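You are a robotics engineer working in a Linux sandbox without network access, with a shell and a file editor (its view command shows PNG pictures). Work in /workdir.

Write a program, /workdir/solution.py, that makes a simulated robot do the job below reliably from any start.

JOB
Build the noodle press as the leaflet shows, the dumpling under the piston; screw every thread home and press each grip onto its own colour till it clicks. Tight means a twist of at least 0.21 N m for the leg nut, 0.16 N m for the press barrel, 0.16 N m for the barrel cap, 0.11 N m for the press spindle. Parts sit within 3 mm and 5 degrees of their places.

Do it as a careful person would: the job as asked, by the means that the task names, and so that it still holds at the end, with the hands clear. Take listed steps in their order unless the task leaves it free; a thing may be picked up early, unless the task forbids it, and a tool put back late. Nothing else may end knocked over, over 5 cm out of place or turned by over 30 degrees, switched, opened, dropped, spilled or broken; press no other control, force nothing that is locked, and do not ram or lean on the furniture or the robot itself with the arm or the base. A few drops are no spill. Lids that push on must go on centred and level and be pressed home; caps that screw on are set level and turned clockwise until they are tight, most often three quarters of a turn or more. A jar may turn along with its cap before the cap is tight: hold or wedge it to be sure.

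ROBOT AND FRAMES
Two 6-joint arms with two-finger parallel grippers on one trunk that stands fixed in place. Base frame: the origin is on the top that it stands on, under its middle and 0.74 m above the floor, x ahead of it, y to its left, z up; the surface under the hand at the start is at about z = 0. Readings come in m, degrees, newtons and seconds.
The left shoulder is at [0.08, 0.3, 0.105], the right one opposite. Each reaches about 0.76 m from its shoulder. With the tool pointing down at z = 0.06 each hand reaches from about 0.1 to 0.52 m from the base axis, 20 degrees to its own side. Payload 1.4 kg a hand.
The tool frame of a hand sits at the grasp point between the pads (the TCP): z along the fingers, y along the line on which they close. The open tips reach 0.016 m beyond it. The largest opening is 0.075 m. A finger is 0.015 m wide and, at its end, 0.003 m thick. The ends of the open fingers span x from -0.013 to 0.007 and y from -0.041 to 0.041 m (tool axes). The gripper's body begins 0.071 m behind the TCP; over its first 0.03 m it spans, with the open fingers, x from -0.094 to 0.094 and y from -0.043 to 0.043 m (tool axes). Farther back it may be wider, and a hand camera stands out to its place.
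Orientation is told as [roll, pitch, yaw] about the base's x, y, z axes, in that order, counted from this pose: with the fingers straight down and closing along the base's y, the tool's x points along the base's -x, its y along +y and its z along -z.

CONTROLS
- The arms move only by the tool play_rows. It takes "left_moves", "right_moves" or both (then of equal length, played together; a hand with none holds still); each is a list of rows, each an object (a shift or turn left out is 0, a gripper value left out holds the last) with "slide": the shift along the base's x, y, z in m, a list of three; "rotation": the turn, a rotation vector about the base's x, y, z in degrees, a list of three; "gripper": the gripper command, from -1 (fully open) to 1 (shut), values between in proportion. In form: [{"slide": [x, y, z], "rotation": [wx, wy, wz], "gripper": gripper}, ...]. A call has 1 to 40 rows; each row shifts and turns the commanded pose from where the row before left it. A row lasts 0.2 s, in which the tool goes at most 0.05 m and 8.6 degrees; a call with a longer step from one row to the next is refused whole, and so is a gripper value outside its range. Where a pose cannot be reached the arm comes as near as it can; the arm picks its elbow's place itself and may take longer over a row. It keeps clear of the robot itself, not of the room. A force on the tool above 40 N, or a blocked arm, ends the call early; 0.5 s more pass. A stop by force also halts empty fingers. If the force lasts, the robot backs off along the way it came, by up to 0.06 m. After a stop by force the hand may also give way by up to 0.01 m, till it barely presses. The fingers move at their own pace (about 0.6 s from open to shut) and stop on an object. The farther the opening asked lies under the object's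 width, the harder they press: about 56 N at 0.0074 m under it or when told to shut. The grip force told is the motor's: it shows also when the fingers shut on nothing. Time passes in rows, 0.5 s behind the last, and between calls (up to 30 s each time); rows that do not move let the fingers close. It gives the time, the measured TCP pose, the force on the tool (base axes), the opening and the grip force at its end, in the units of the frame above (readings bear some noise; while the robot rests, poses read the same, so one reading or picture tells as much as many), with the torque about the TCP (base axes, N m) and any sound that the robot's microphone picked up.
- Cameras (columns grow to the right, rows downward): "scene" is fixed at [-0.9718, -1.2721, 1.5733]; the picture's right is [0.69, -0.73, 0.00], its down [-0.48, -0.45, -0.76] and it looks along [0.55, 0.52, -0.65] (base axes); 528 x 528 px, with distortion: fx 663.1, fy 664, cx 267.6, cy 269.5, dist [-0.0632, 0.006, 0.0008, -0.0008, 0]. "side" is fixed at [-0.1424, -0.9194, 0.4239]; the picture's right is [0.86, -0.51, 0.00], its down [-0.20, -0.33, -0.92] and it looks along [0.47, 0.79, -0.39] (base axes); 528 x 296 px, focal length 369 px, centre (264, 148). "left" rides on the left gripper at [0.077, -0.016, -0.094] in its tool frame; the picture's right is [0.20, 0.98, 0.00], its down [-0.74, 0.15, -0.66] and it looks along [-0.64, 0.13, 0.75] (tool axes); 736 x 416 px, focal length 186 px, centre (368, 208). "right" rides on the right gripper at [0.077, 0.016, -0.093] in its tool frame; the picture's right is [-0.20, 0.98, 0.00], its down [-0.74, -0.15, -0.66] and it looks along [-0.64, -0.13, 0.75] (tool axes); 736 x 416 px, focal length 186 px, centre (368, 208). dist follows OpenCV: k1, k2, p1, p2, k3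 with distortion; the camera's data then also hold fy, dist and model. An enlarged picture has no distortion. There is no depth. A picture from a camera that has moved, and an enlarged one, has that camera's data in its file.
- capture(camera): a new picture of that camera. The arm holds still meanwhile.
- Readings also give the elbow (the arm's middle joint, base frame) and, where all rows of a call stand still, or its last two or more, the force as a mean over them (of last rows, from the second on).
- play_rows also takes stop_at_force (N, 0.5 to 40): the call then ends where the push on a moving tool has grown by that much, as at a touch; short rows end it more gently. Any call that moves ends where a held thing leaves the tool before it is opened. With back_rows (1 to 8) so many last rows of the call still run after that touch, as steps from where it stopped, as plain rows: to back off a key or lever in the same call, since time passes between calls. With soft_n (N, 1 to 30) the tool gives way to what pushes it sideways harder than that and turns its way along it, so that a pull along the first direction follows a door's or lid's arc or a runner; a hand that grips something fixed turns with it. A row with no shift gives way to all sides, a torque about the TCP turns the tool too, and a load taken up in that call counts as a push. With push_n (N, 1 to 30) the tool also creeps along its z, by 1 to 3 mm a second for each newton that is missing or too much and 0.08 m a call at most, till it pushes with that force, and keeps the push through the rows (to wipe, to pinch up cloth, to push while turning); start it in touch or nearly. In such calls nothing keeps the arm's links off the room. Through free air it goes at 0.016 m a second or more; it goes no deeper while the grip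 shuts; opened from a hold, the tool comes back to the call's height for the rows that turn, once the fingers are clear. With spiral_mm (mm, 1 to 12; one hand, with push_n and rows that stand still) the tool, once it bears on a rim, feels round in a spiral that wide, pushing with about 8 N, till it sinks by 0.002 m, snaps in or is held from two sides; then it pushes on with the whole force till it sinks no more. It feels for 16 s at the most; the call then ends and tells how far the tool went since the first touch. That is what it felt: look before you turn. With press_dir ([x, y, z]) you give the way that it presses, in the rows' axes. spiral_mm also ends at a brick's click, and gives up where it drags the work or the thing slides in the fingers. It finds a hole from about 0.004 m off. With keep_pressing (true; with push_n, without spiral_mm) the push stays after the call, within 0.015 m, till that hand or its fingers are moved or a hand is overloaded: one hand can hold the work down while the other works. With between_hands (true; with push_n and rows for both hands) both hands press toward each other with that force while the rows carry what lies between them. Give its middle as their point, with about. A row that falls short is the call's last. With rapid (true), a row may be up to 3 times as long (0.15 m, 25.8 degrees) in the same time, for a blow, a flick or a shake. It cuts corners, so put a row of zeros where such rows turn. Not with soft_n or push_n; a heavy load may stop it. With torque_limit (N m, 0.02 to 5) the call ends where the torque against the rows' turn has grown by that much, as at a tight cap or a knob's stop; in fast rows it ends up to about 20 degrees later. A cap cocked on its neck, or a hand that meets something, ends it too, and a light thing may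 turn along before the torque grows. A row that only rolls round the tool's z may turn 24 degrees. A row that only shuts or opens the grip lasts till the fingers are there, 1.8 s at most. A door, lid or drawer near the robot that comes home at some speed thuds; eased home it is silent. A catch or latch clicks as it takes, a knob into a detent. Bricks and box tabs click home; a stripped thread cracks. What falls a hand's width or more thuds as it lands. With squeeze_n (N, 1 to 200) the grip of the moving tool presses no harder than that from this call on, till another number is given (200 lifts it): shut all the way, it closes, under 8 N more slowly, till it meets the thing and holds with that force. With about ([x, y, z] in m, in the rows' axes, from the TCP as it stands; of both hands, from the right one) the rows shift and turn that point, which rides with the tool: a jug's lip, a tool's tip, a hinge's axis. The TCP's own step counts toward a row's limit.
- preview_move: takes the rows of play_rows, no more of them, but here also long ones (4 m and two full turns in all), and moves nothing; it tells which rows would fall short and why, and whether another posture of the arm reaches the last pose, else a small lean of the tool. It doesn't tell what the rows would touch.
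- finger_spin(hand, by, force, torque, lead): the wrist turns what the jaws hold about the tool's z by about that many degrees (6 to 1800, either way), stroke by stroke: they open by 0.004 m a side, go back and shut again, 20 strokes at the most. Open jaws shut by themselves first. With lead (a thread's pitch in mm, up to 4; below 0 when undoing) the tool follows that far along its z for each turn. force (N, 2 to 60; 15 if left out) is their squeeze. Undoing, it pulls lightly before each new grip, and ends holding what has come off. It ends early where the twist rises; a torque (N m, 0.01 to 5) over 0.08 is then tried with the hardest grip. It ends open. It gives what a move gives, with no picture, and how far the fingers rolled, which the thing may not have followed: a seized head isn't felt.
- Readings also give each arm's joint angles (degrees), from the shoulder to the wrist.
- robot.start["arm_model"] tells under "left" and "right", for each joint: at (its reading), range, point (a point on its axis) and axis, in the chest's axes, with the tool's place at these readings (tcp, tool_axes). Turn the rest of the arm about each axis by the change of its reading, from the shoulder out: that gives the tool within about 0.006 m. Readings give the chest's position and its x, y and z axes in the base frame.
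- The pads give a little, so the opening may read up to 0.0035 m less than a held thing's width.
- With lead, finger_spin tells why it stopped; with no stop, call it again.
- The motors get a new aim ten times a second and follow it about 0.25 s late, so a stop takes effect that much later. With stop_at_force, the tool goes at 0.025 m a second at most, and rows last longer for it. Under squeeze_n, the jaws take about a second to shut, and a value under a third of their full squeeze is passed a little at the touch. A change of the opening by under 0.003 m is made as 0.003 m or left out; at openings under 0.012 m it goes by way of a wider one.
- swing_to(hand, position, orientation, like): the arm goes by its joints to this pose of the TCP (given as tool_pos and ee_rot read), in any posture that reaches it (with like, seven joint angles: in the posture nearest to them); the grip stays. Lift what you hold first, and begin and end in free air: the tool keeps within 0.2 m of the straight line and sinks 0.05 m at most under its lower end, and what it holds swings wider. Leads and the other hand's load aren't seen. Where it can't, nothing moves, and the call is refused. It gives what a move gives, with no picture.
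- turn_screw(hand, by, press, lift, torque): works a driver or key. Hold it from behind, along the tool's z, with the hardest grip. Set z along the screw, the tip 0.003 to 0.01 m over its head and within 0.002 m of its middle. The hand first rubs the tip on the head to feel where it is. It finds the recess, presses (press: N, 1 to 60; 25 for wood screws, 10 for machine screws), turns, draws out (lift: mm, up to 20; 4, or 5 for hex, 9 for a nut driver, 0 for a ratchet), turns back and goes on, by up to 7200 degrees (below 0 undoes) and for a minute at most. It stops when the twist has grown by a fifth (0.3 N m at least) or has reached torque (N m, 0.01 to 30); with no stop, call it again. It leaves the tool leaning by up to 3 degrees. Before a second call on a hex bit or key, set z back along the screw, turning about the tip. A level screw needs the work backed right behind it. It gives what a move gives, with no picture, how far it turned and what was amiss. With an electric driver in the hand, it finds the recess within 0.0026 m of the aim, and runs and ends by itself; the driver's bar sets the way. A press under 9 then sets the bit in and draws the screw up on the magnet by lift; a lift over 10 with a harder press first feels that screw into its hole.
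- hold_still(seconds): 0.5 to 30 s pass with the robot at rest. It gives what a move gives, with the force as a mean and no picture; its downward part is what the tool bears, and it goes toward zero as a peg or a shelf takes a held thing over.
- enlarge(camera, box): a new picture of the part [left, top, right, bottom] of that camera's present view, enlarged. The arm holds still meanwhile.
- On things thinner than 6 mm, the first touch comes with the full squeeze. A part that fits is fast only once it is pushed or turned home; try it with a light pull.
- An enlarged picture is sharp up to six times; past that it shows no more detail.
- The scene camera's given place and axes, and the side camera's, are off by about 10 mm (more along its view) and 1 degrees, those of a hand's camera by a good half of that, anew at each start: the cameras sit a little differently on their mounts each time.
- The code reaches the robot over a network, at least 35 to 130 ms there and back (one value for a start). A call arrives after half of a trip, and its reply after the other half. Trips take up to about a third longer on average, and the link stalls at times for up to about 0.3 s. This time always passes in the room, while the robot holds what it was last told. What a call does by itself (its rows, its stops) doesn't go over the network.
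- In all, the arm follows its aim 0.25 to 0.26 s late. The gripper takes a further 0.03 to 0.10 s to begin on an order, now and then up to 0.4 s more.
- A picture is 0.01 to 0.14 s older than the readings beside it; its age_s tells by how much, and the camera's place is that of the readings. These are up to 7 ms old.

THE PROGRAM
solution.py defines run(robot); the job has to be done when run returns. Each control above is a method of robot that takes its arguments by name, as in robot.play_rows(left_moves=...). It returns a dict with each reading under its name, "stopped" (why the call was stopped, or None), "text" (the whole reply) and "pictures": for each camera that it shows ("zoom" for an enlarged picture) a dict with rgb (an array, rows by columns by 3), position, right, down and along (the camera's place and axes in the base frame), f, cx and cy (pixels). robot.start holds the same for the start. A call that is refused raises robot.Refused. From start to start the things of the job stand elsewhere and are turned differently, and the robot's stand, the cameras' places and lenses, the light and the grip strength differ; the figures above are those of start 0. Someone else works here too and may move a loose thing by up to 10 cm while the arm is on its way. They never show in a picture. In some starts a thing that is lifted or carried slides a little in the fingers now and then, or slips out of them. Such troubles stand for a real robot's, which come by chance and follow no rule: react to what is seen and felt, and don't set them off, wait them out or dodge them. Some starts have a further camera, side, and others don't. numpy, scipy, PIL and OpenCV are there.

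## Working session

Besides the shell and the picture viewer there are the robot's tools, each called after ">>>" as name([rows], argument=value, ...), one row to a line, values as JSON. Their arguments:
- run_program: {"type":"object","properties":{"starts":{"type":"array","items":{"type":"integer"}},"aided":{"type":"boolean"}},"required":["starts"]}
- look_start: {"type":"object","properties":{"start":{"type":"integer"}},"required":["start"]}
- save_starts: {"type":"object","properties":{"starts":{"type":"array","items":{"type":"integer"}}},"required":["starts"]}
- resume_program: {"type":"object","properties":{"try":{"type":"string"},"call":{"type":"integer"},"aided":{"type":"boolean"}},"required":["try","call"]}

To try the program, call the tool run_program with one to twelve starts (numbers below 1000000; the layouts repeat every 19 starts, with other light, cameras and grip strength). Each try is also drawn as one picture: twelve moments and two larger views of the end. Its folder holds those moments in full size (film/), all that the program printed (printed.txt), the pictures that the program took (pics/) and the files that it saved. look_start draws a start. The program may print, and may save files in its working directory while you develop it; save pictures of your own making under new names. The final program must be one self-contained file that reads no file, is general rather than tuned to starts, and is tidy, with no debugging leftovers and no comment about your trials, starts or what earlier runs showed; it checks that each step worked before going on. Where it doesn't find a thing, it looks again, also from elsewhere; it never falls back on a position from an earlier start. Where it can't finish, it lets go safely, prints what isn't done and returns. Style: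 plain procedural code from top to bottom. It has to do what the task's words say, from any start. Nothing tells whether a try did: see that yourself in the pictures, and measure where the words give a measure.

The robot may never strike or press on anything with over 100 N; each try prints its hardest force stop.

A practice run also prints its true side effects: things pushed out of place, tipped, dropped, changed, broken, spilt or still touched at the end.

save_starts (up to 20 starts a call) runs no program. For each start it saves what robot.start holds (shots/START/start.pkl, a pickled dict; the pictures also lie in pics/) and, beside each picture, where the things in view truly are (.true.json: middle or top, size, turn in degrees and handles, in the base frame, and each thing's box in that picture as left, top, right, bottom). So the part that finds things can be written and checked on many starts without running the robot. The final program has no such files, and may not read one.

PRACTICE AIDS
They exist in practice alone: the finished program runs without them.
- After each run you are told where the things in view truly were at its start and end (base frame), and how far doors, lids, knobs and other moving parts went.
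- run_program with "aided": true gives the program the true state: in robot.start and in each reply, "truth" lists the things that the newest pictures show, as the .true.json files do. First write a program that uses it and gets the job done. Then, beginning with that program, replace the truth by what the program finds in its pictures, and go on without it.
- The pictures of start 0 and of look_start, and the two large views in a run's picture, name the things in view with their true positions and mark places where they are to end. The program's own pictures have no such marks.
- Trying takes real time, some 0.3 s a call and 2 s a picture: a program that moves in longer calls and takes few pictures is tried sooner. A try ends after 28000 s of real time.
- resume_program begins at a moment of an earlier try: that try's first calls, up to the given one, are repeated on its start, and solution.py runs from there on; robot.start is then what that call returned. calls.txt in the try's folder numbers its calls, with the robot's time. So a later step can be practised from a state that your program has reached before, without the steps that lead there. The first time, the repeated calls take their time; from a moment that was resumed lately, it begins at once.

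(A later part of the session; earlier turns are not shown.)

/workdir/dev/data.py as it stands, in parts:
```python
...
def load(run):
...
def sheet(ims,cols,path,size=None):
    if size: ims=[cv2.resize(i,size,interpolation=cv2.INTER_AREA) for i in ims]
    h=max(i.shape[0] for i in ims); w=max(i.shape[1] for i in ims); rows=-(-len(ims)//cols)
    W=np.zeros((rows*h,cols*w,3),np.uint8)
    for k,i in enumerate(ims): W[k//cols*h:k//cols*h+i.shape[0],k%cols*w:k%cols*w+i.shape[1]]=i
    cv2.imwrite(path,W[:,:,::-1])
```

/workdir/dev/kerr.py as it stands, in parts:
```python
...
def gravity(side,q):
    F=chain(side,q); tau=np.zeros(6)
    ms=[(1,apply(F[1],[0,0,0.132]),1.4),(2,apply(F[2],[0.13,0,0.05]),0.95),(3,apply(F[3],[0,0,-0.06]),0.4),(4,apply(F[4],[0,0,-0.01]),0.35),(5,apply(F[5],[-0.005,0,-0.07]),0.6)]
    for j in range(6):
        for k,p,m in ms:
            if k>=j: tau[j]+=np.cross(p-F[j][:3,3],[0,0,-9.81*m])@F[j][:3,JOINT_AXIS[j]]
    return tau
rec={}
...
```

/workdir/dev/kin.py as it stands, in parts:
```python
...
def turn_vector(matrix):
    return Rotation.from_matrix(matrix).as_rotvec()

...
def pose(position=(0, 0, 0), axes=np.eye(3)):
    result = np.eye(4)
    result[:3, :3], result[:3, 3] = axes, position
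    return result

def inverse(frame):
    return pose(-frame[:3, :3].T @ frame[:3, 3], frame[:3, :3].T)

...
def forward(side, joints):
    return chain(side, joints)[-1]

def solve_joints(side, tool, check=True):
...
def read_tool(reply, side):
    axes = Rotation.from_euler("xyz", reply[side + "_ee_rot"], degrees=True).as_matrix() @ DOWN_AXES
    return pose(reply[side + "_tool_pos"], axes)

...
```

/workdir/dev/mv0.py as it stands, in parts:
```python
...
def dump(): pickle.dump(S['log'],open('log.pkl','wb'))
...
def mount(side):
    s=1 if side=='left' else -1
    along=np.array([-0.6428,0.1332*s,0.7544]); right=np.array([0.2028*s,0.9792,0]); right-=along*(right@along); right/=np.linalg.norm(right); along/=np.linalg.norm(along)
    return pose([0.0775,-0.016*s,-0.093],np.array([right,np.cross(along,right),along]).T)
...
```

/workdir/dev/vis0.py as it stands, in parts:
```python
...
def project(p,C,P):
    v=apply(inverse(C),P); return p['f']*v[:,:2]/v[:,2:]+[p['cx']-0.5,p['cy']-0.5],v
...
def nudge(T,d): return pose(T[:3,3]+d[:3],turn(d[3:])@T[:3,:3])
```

View /workdir/pics/a.png

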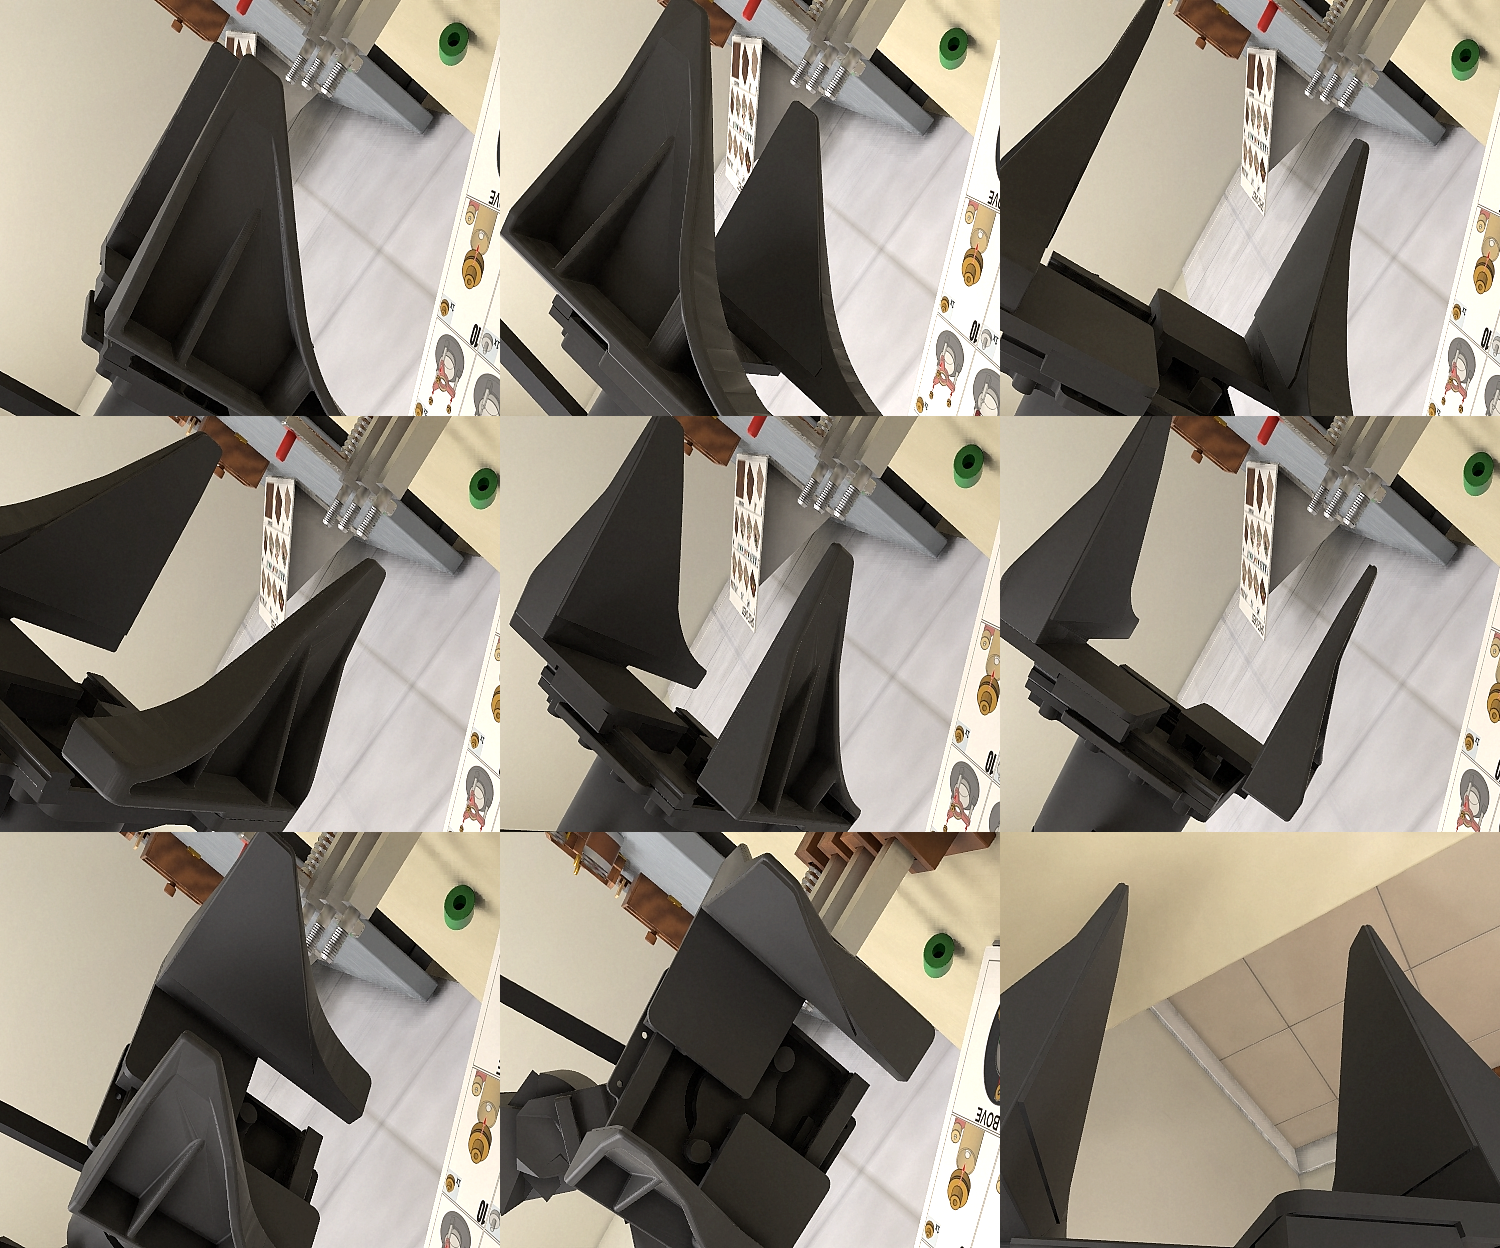

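```bash
cd /workdir/dev; cat > cal0.py <<'EOF'
from kerr import *
import os
def true_tool(side,q,x):
    tau=gravity(side,q); qq=q+x[12:18]+x[18:24]*tau*.3+x[24:30]*np.tanh(tau/.05)*[0,0,0,1,1,0]
    return nudge(pose(ROOT[side]),x[6:12]*[.3,.3,.3,1,1,1])@pose(-ROOT[side])@forward(side,qq)
def true_cam(side,q,x): return true_tool(side,q,x)@nudge(mount(side),x[:6])
if not os.path.exists('cal0.pkl'):
    X={}
    for side in ROOT:
        def res(x):
            out=[]
            for q,dq,tau,C,C0 in rec[side]:
                Cm=true_cam(side,q,x); out.append(np.r_[(C[:3,3]-Cm[:3,3])*1000,turn_vector(C[:3,:3]@Cm[:3,:3].T)/RAD*4])
            return np.r_[np.ravel(out),x[:3]/0.005*.3,x[3:6]/0.01*.3,x[6:]/0.03*.3]
        X[side]=least_squares(res,np.zeros(30),loss='soft_l1',f_scale=0.5,max_nfev=15).x
    pickle.dump(X,open('cal0.pkl','wb'))
X=pickle.load(open('cal0.pkl','rb'))
def qof(p,side): return solve_joints(side,read_tool(p['reply'],side),False)
EOF
cat > carve.py <<'EOF'
from cal0 import *
L,sh=load('007')
z=[p for p in sh if p['cam']=='left' and p['n']<78]
def rel(p): return inverse(true_tool('right',qof(p,'right'),X['right']))@true_cam('left',qof(p,'left'),X['left'])
def rectify(p,C,y,s=4):
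    xs=np.arange(-110,30,1/s)/1000; zs=np.arange(-100,30,1/s)/1000
    P=np.stack(np.broadcast_arrays(xs[None,:],y,zs[:,None]),-1).reshape(-1,3)
    u,v=project(p,C,P); u=u.reshape(len(zs),len(xs),2).astype(np.float32)
    im=cv2.convertScaleAbs(cv2.remap(rgb(p),u[...,0],u[...,1],cv2.INTER_LINEAR),alpha=1.8)
    for k in range(0,140,10): im[::4,k*s]=(0,255,255) if k!=110 else (255,0,0)
    for k in range(0,130,10): im[k*s,::4]=(0,255,255) if k!=100 else (255,0,0)
    return im
zz={p['n']:p for p in z}
ims=[rectify(zz[n],rel(zz[n]),y) for n,y in((6,0.0375),(30,-0.0375),(18,0.0375))]
# carve
g=np.arange(-130,130,2)/1000; gz=np.arange(-280,30,2)/1000
P=np.stack(np.meshgrid(g,g,gz,indexing='ij'),-1).reshape(-1,3).astype(np.float32); out=np.zeros(len(P),int)
for p in z:
    m=cv2.dilate((cv2.GaussianBlur(rgb(p),(0,0),.7).max(2)<105).astype(np.uint8),np.ones((2,2)))
    u,v=project(p,rel(p),P); u=np.round(u).astype(int); ok=(v[:,2]>0.01)&(u[:,0]>=0)&(u[:,0]<736)&(u[:,1]>=0)&(u[:,1]<416)
    out[ok]+=m[u[ok,1],u[ok,0]]==0
V=(out==0).reshape(len(g),len(g),len(gz))
def show(A):
    im=cv2.resize(np.clip((A.T>0)*70+A.T*5,0,255).astype(np.uint8),None,fx=4,fy=4,interpolation=cv2.INTER_NEAREST); im=np.dstack([im]*3)
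    for k in range(10,260,20): im[::4,k*2]=(0,255,255) if k!=130 else (255,0,0)
    for k in range(0,310,20): im[k*2,::4]=(0,255,255) if k!=280 else (255,0,0)
    return im
ims+=[show(V.sum(1)),show(V.sum(0)),show(V[:,:,100:].sum(2)[:, :])]
sheet(ims,3,'/workdir/pics/a.png')
EOF
python3 carve.py
```

```text
Traceback (most recent call last):
  File "/workdir/dev/carve.py", line 28, in <module>
    ims+=[show(V.sum(1)),show(V.sum(0)),show(V[:,:,100:].sum(2)[:, :])]
                                        ~~~~^^^^^^^^^^^^^^^^^^^^^^^^^^
  File "/workdir/dev/carve.py", line 26, in show
    for k in range(0,310,20): im[k*2,::4]=(0,255,255) if k!=280 else (255,0,0)
                              ~~^^^^^^^^^
IndexError: index 520 is out of bounds for axis 0 with size 520
```

View /workdir/pics/a.png

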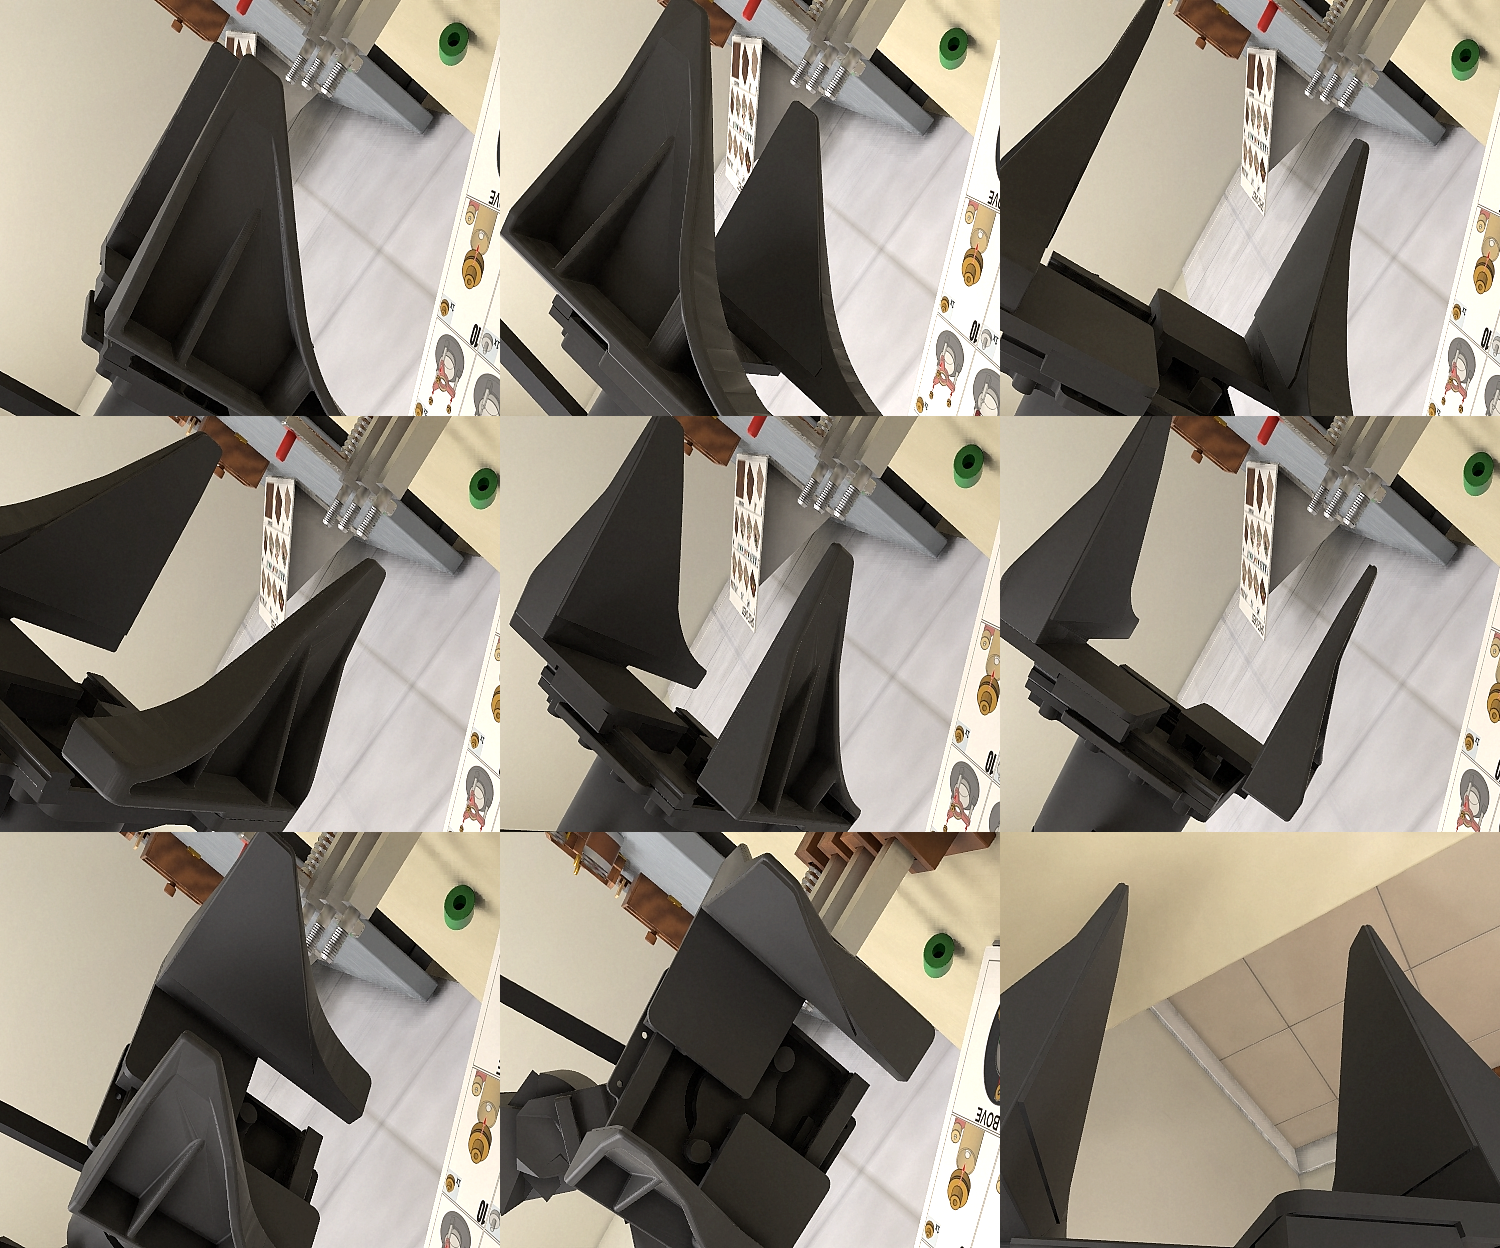

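```bash
cd /workdir; ls; ls dev runs; wc -l dev/*.py
```

```text
dev
pics
runs
shots
solution.py
start0
dev:
__pycache__
ba.py
ba2.pkl
ba2.py
cal0.pkl
cal0.py
cams0.pkl
carve.py
data.py
kerr.py
kerr2.py
kerr3.py
kin.py
kin0.py
models0.py
mv0.py
t1.py
t2.py
vis0.py

runs:
002_start0
003_start11
004_start0
005_start0
006_start0
007_start0
   57 dev/ba.py
   46 dev/ba2.py
   18 dev/cal0.py
   29 dev/carve.py
   19 dev/data.py
   45 dev/kerr.py
    5 dev/kerr2.py
   33 dev/kerr3.py
   80 dev/kin.py
   24 dev/kin0.py
   46 dev/models0.py
   53 dev/mv0.py
   15 dev/t1.py
    5 dev/t2.py
   73 dev/vis0.py
  548 total
```

```bash
cd /workdir/dev; cat kin.py mv0.py data.py
```

```text
import numpy as np
from scipy.spatial.transform import Rotation

RAD = np.pi / 180
UP = np.array([0.0, 0.0, 1.0])
DOWN_AXES = np.diag([-1.0, 1.0, -1.0])
ROOT = {"left": np.array([0.06, 0.3, 0.105]), "right": np.array([0.06, -0.3, 0.105])}
JOINT_SIGN = {"left": np.array([-1, 1, 1, 1, 1, 1]), "right": np.array([1, 1, 1, 1, -1, -1])}
JOINT_ZERO = np.array([0, 0, 90, 90, 90, 0])
JOINT_LOW = np.array([-140, -86, -86, -176, -86, -116]) * RAD
JOINT_HIGH = np.array([140, 116, 83, -3, 86, 116]) * RAD
JOINT_AXIS = [2, 1, 1, 1, 0, 2]
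LINKS = np.array([[0, 0, 0], [0.02, 0, 0], [0, 0, 0.264], [0.245, 0, 0.06], [0, 0, -0.074], [0, 0, 0]])
WRIST_TO_TCP = np.array([-0.044, 0, -0.1663])

def turn(vector):
    return Rotation.from_rotvec(vector).as_matrix()

def turn_vector(matrix):
    return Rotation.from_matrix(matrix).as_rotvec()

def axis_turn(axis, angle):
    c, s = np.cos(angle), np.sin(angle)
    if axis == 0:
        return np.array([[1, 0, 0], [0, c, -s], [0, s, c]])
    if axis == 1:
        return np.array([[c, 0, s], [0, 1, 0], [-s, 0, c]])
    return np.array([[c, -s, 0], [s, c, 0], [0, 0, 1]])

def pose(position=(0, 0, 0), axes=np.eye(3)):
    result = np.eye(4)
    result[:3, :3], result[:3, 3] = axes, position
    return result

def inverse(frame):
    return pose(-frame[:3, :3].T @ frame[:3, 3], frame[:3, :3].T)

def apply(frame, points):
    return np.asarray(points) @ frame[:3, :3].T + frame[:3, 3]

def chain(side, joints):
    frames, axes, point = [], np.eye(3), ROOT[side]
    for link, axis, angle in zip(LINKS, JOINT_AXIS, joints):
        point = point + axes @ link
        axes = axes @ axis_turn(axis, angle)
        frames.append(pose(point, axes))
    return frames + [pose(point + axes @ WRIST_TO_TCP, axes @ DOWN_AXES)]

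def forward(side, joints):
    return chain(side, joints)[-1]

def solve_joints(side, tool, check=True):
    axes = tool[:3, :3] @ DOWN_AXES
    wrist = tool[:3, 3] - axes @ WRIST_TO_TCP - ROOT[side]
    swing = np.arctan2(wrist[1], wrist[0])
    local = axis_turn(2, -swing) @ axes
    pitch = np.arctan2(local[0, 2], local[2, 2])
    tilt = -np.arcsin(np.clip(local[1, 2], -1, 1))
    roll = np.arctan2(local[1, 0], local[1, 1])
    out = np.hypot(wrist[0], wrist[1]) - 0.02 + 0.074 * np.sin(pitch)
    up = wrist[2] + 0.074 * np.cos(pitch)
    upper, fore, span = 0.264, np.hypot(0.245, 0.06), np.hypot(out, up)
    if not 0.08 < span < upper + fore - 0.003:
        return None
    shoulder = np.arctan2(out, up) - np.arccos((upper**2 + span**2 - fore**2) / (2 * upper * span))
    elbow = np.pi - np.arccos((upper**2 + fore**2 - span**2) / (2 * upper * fore)) - np.arctan2(0.245, 0.06)
    joints = np.array([swing, shoulder, elbow, pitch - shoulder - elbow, tilt, roll])
    if check and ((joints < JOINT_LOW).any() or (joints > JOINT_HIGH).any()):
        return None
    return joints

def read_tool(reply, side):
    axes = Rotation.from_euler("xyz", reply[side + "_ee_rot"], degrees=True).as_matrix() @ DOWN_AXES
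    return pose(reply[side + "_tool_pos"], axes)

def read_joints(reply, side):
    return (np.array(reply[side + "_joint angles"])[[0, 1, 3, 4, 5, 6]] - JOINT_ZERO) * JOINT_SIGN[side] * RAD

def tool_axes(yaw, tilt=0.0, side_tilt=0.0):
    return axis_turn(2, yaw) @ axis_turn(1, -tilt) @ axis_turn(0, side_tilt) @ DOWN_AXES
import pickle, numpy as np
from kin import *
S={'log':[], 'n':0}
def begin(robot):
    S['robot']=robot; S['r']=robot.start
    S['cmd']={s:read_tool(robot.start,s) for s in ROOT}
    S['log'].append((0,'start',{},strip(robot.start)))
def strip(r):
    d={k:v for k,v in r.items() if k not in('pictures','text')}
    d['pictures']={c:{a:b for a,b in p.items() if a!='rgb'} for c,p in r.get('pictures',{}).items()}
    return d
def call(name,**kw):
    r=getattr(S['robot'],name)(**kw); S['n']+=1
    if 'left_tool_pos' in r: S['r']=r
    S['log'].append((S['n'],name,kw,strip(r)))
    return r
def dump(): pickle.dump(S['log'],open('log.pkl','wb'))
def rows_for(side,poses):
    rows=[];c=S['cmd'][side]
    for T in poses:
        rows.append({'slide':(T[:3,3]-c[:3,3]).tolist(),'rotation':(turn_vector(T[:3,:3]@c[:3,:3].T)/RAD).tolist()}); c=T
    S['cmd'][side]=c
    return rows
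def play(side,poses,settle=1,**kw):
    rows=rows_for(side,poses)+[{'slide':[0,0,0]}]*settle
    for i in range(0,len(rows),40):
        r=call('play_rows',**{side+'_moves':rows[i:i+40]},**kw)
        if r['stopped']:
            print('stopped',r['stopped']); S['cmd'][side]=read_tool(r,side); break
    return r
def jmove(side,T,settle=2):
    q0=solve_joints(side,S['cmd'][side],False); q1=solve_joints(side,T)
    n=1
    while True:
        P=[forward(side,q0+(q1-q0)*k/n) for k in range(n+1)]
        if all(np.linalg.norm(a[:3,3]-b[:3,3])<0.045 and np.linalg.norm(turn_vector(a[:3,:3].T@b[:3,:3]))<8.3*RAD for a,b in zip(P,P[1:])): break
        n+=1
    return play(side,P[1:],settle)
def lmove(side,T,step=0.03,astep=8,settle=2,**kw):
    A=S['cmd'][side]; v=turn_vector(T[:3,:3]@A[:3,:3].T); d=T[:3,3]-A[:3,3]
    n=int(max(1,np.ceil(np.linalg.norm(d)/step),np.ceil(np.linalg.norm(v)/(astep*RAD))))
    return play(side,[pose(A[:3,3]+d*k/n,turn(v*k/n)@A[:3,:3]) for k in range(1,n+1)],settle,**kw)
def mount(side):
    s=1 if side=='left' else -1
    along=np.array([-0.6428,0.1332*s,0.7544]); right=np.array([0.2028*s,0.9792,0]); right-=along*(right@along); right/=np.linalg.norm(right); along/=np.linalg.norm(along)
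    return pose([0.0775,-0.016*s,-0.093],np.array([right,np.cross(along,right),along]).T)
def zoom_at(cam,pic,point,half):
    v=np.array([pic['right'],pic['down'],pic['along']])@(np.array(point)-pic['position'])
    u=pic['f']*v[:2]/v[2]+[pic['cx'],pic['cy']]; h=pic['f']*half/v[2]
    H,W=pic['rgb'].shape[:2]
    b=[max(0,u[0]-h*W/H),max(0,u[1]-h),min(W,u[0]+h*W/H),min(H,u[1]+h)]
    if b[2]-b[0]<20 or b[3]-b[1]<20: return None
    return call('enlarge',camera=cam,box=[int(x) for x in b])
import pickle, glob, os, json, numpy as np, cv2
def load(run):
    d=run if os.path.isdir(run) else glob.glob(f'/workdir/runs/{run}*')[0]
    L=pickle.load(open(d+'/log.pkl','rb'))
    files=sorted((f for f in glob.glob(d+'/pics/*.png') if not os.path.basename(f).startswith('000_')),key=lambda f:int(os.path.basename(f).split('_')[0]))
    shots=[];k=0;last=None
    for n,name,kw,r in L:
        if 'left_tool_pos' in r: last=r
        if name in('capture','enlarge'):
            p=dict(list(r['pictures'].values())[0]); p.update(file=files[k],n=n,cam=kw['camera'],zoom=name=='enlarge',reply=last,truth=r.get('truth')); k+=1
            shots.append(p)
    return L,shots
def rgb(p): return cv2.imread(p['file'])[:,:,::-1].copy()
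def sheet(ims,cols,path,size=None):
    if size: ims=[cv2.resize(i,size,interpolation=cv2.INTER_AREA) for i in ims]
    h=max(i.shape[0] for i in ims); w=max(i.shape[1] for i in ims); rows=-(-len(ims)//cols)
    W=np.zeros((rows*h,cols*w,3),np.uint8)
    for k,i in enumerate(ims): W[k//cols*h:k//cols*h+i.shape[0],k%cols*w:k%cols*w+i.shape[1]]=i
    cv2.imwrite(path,W[:,:,::-1])
```

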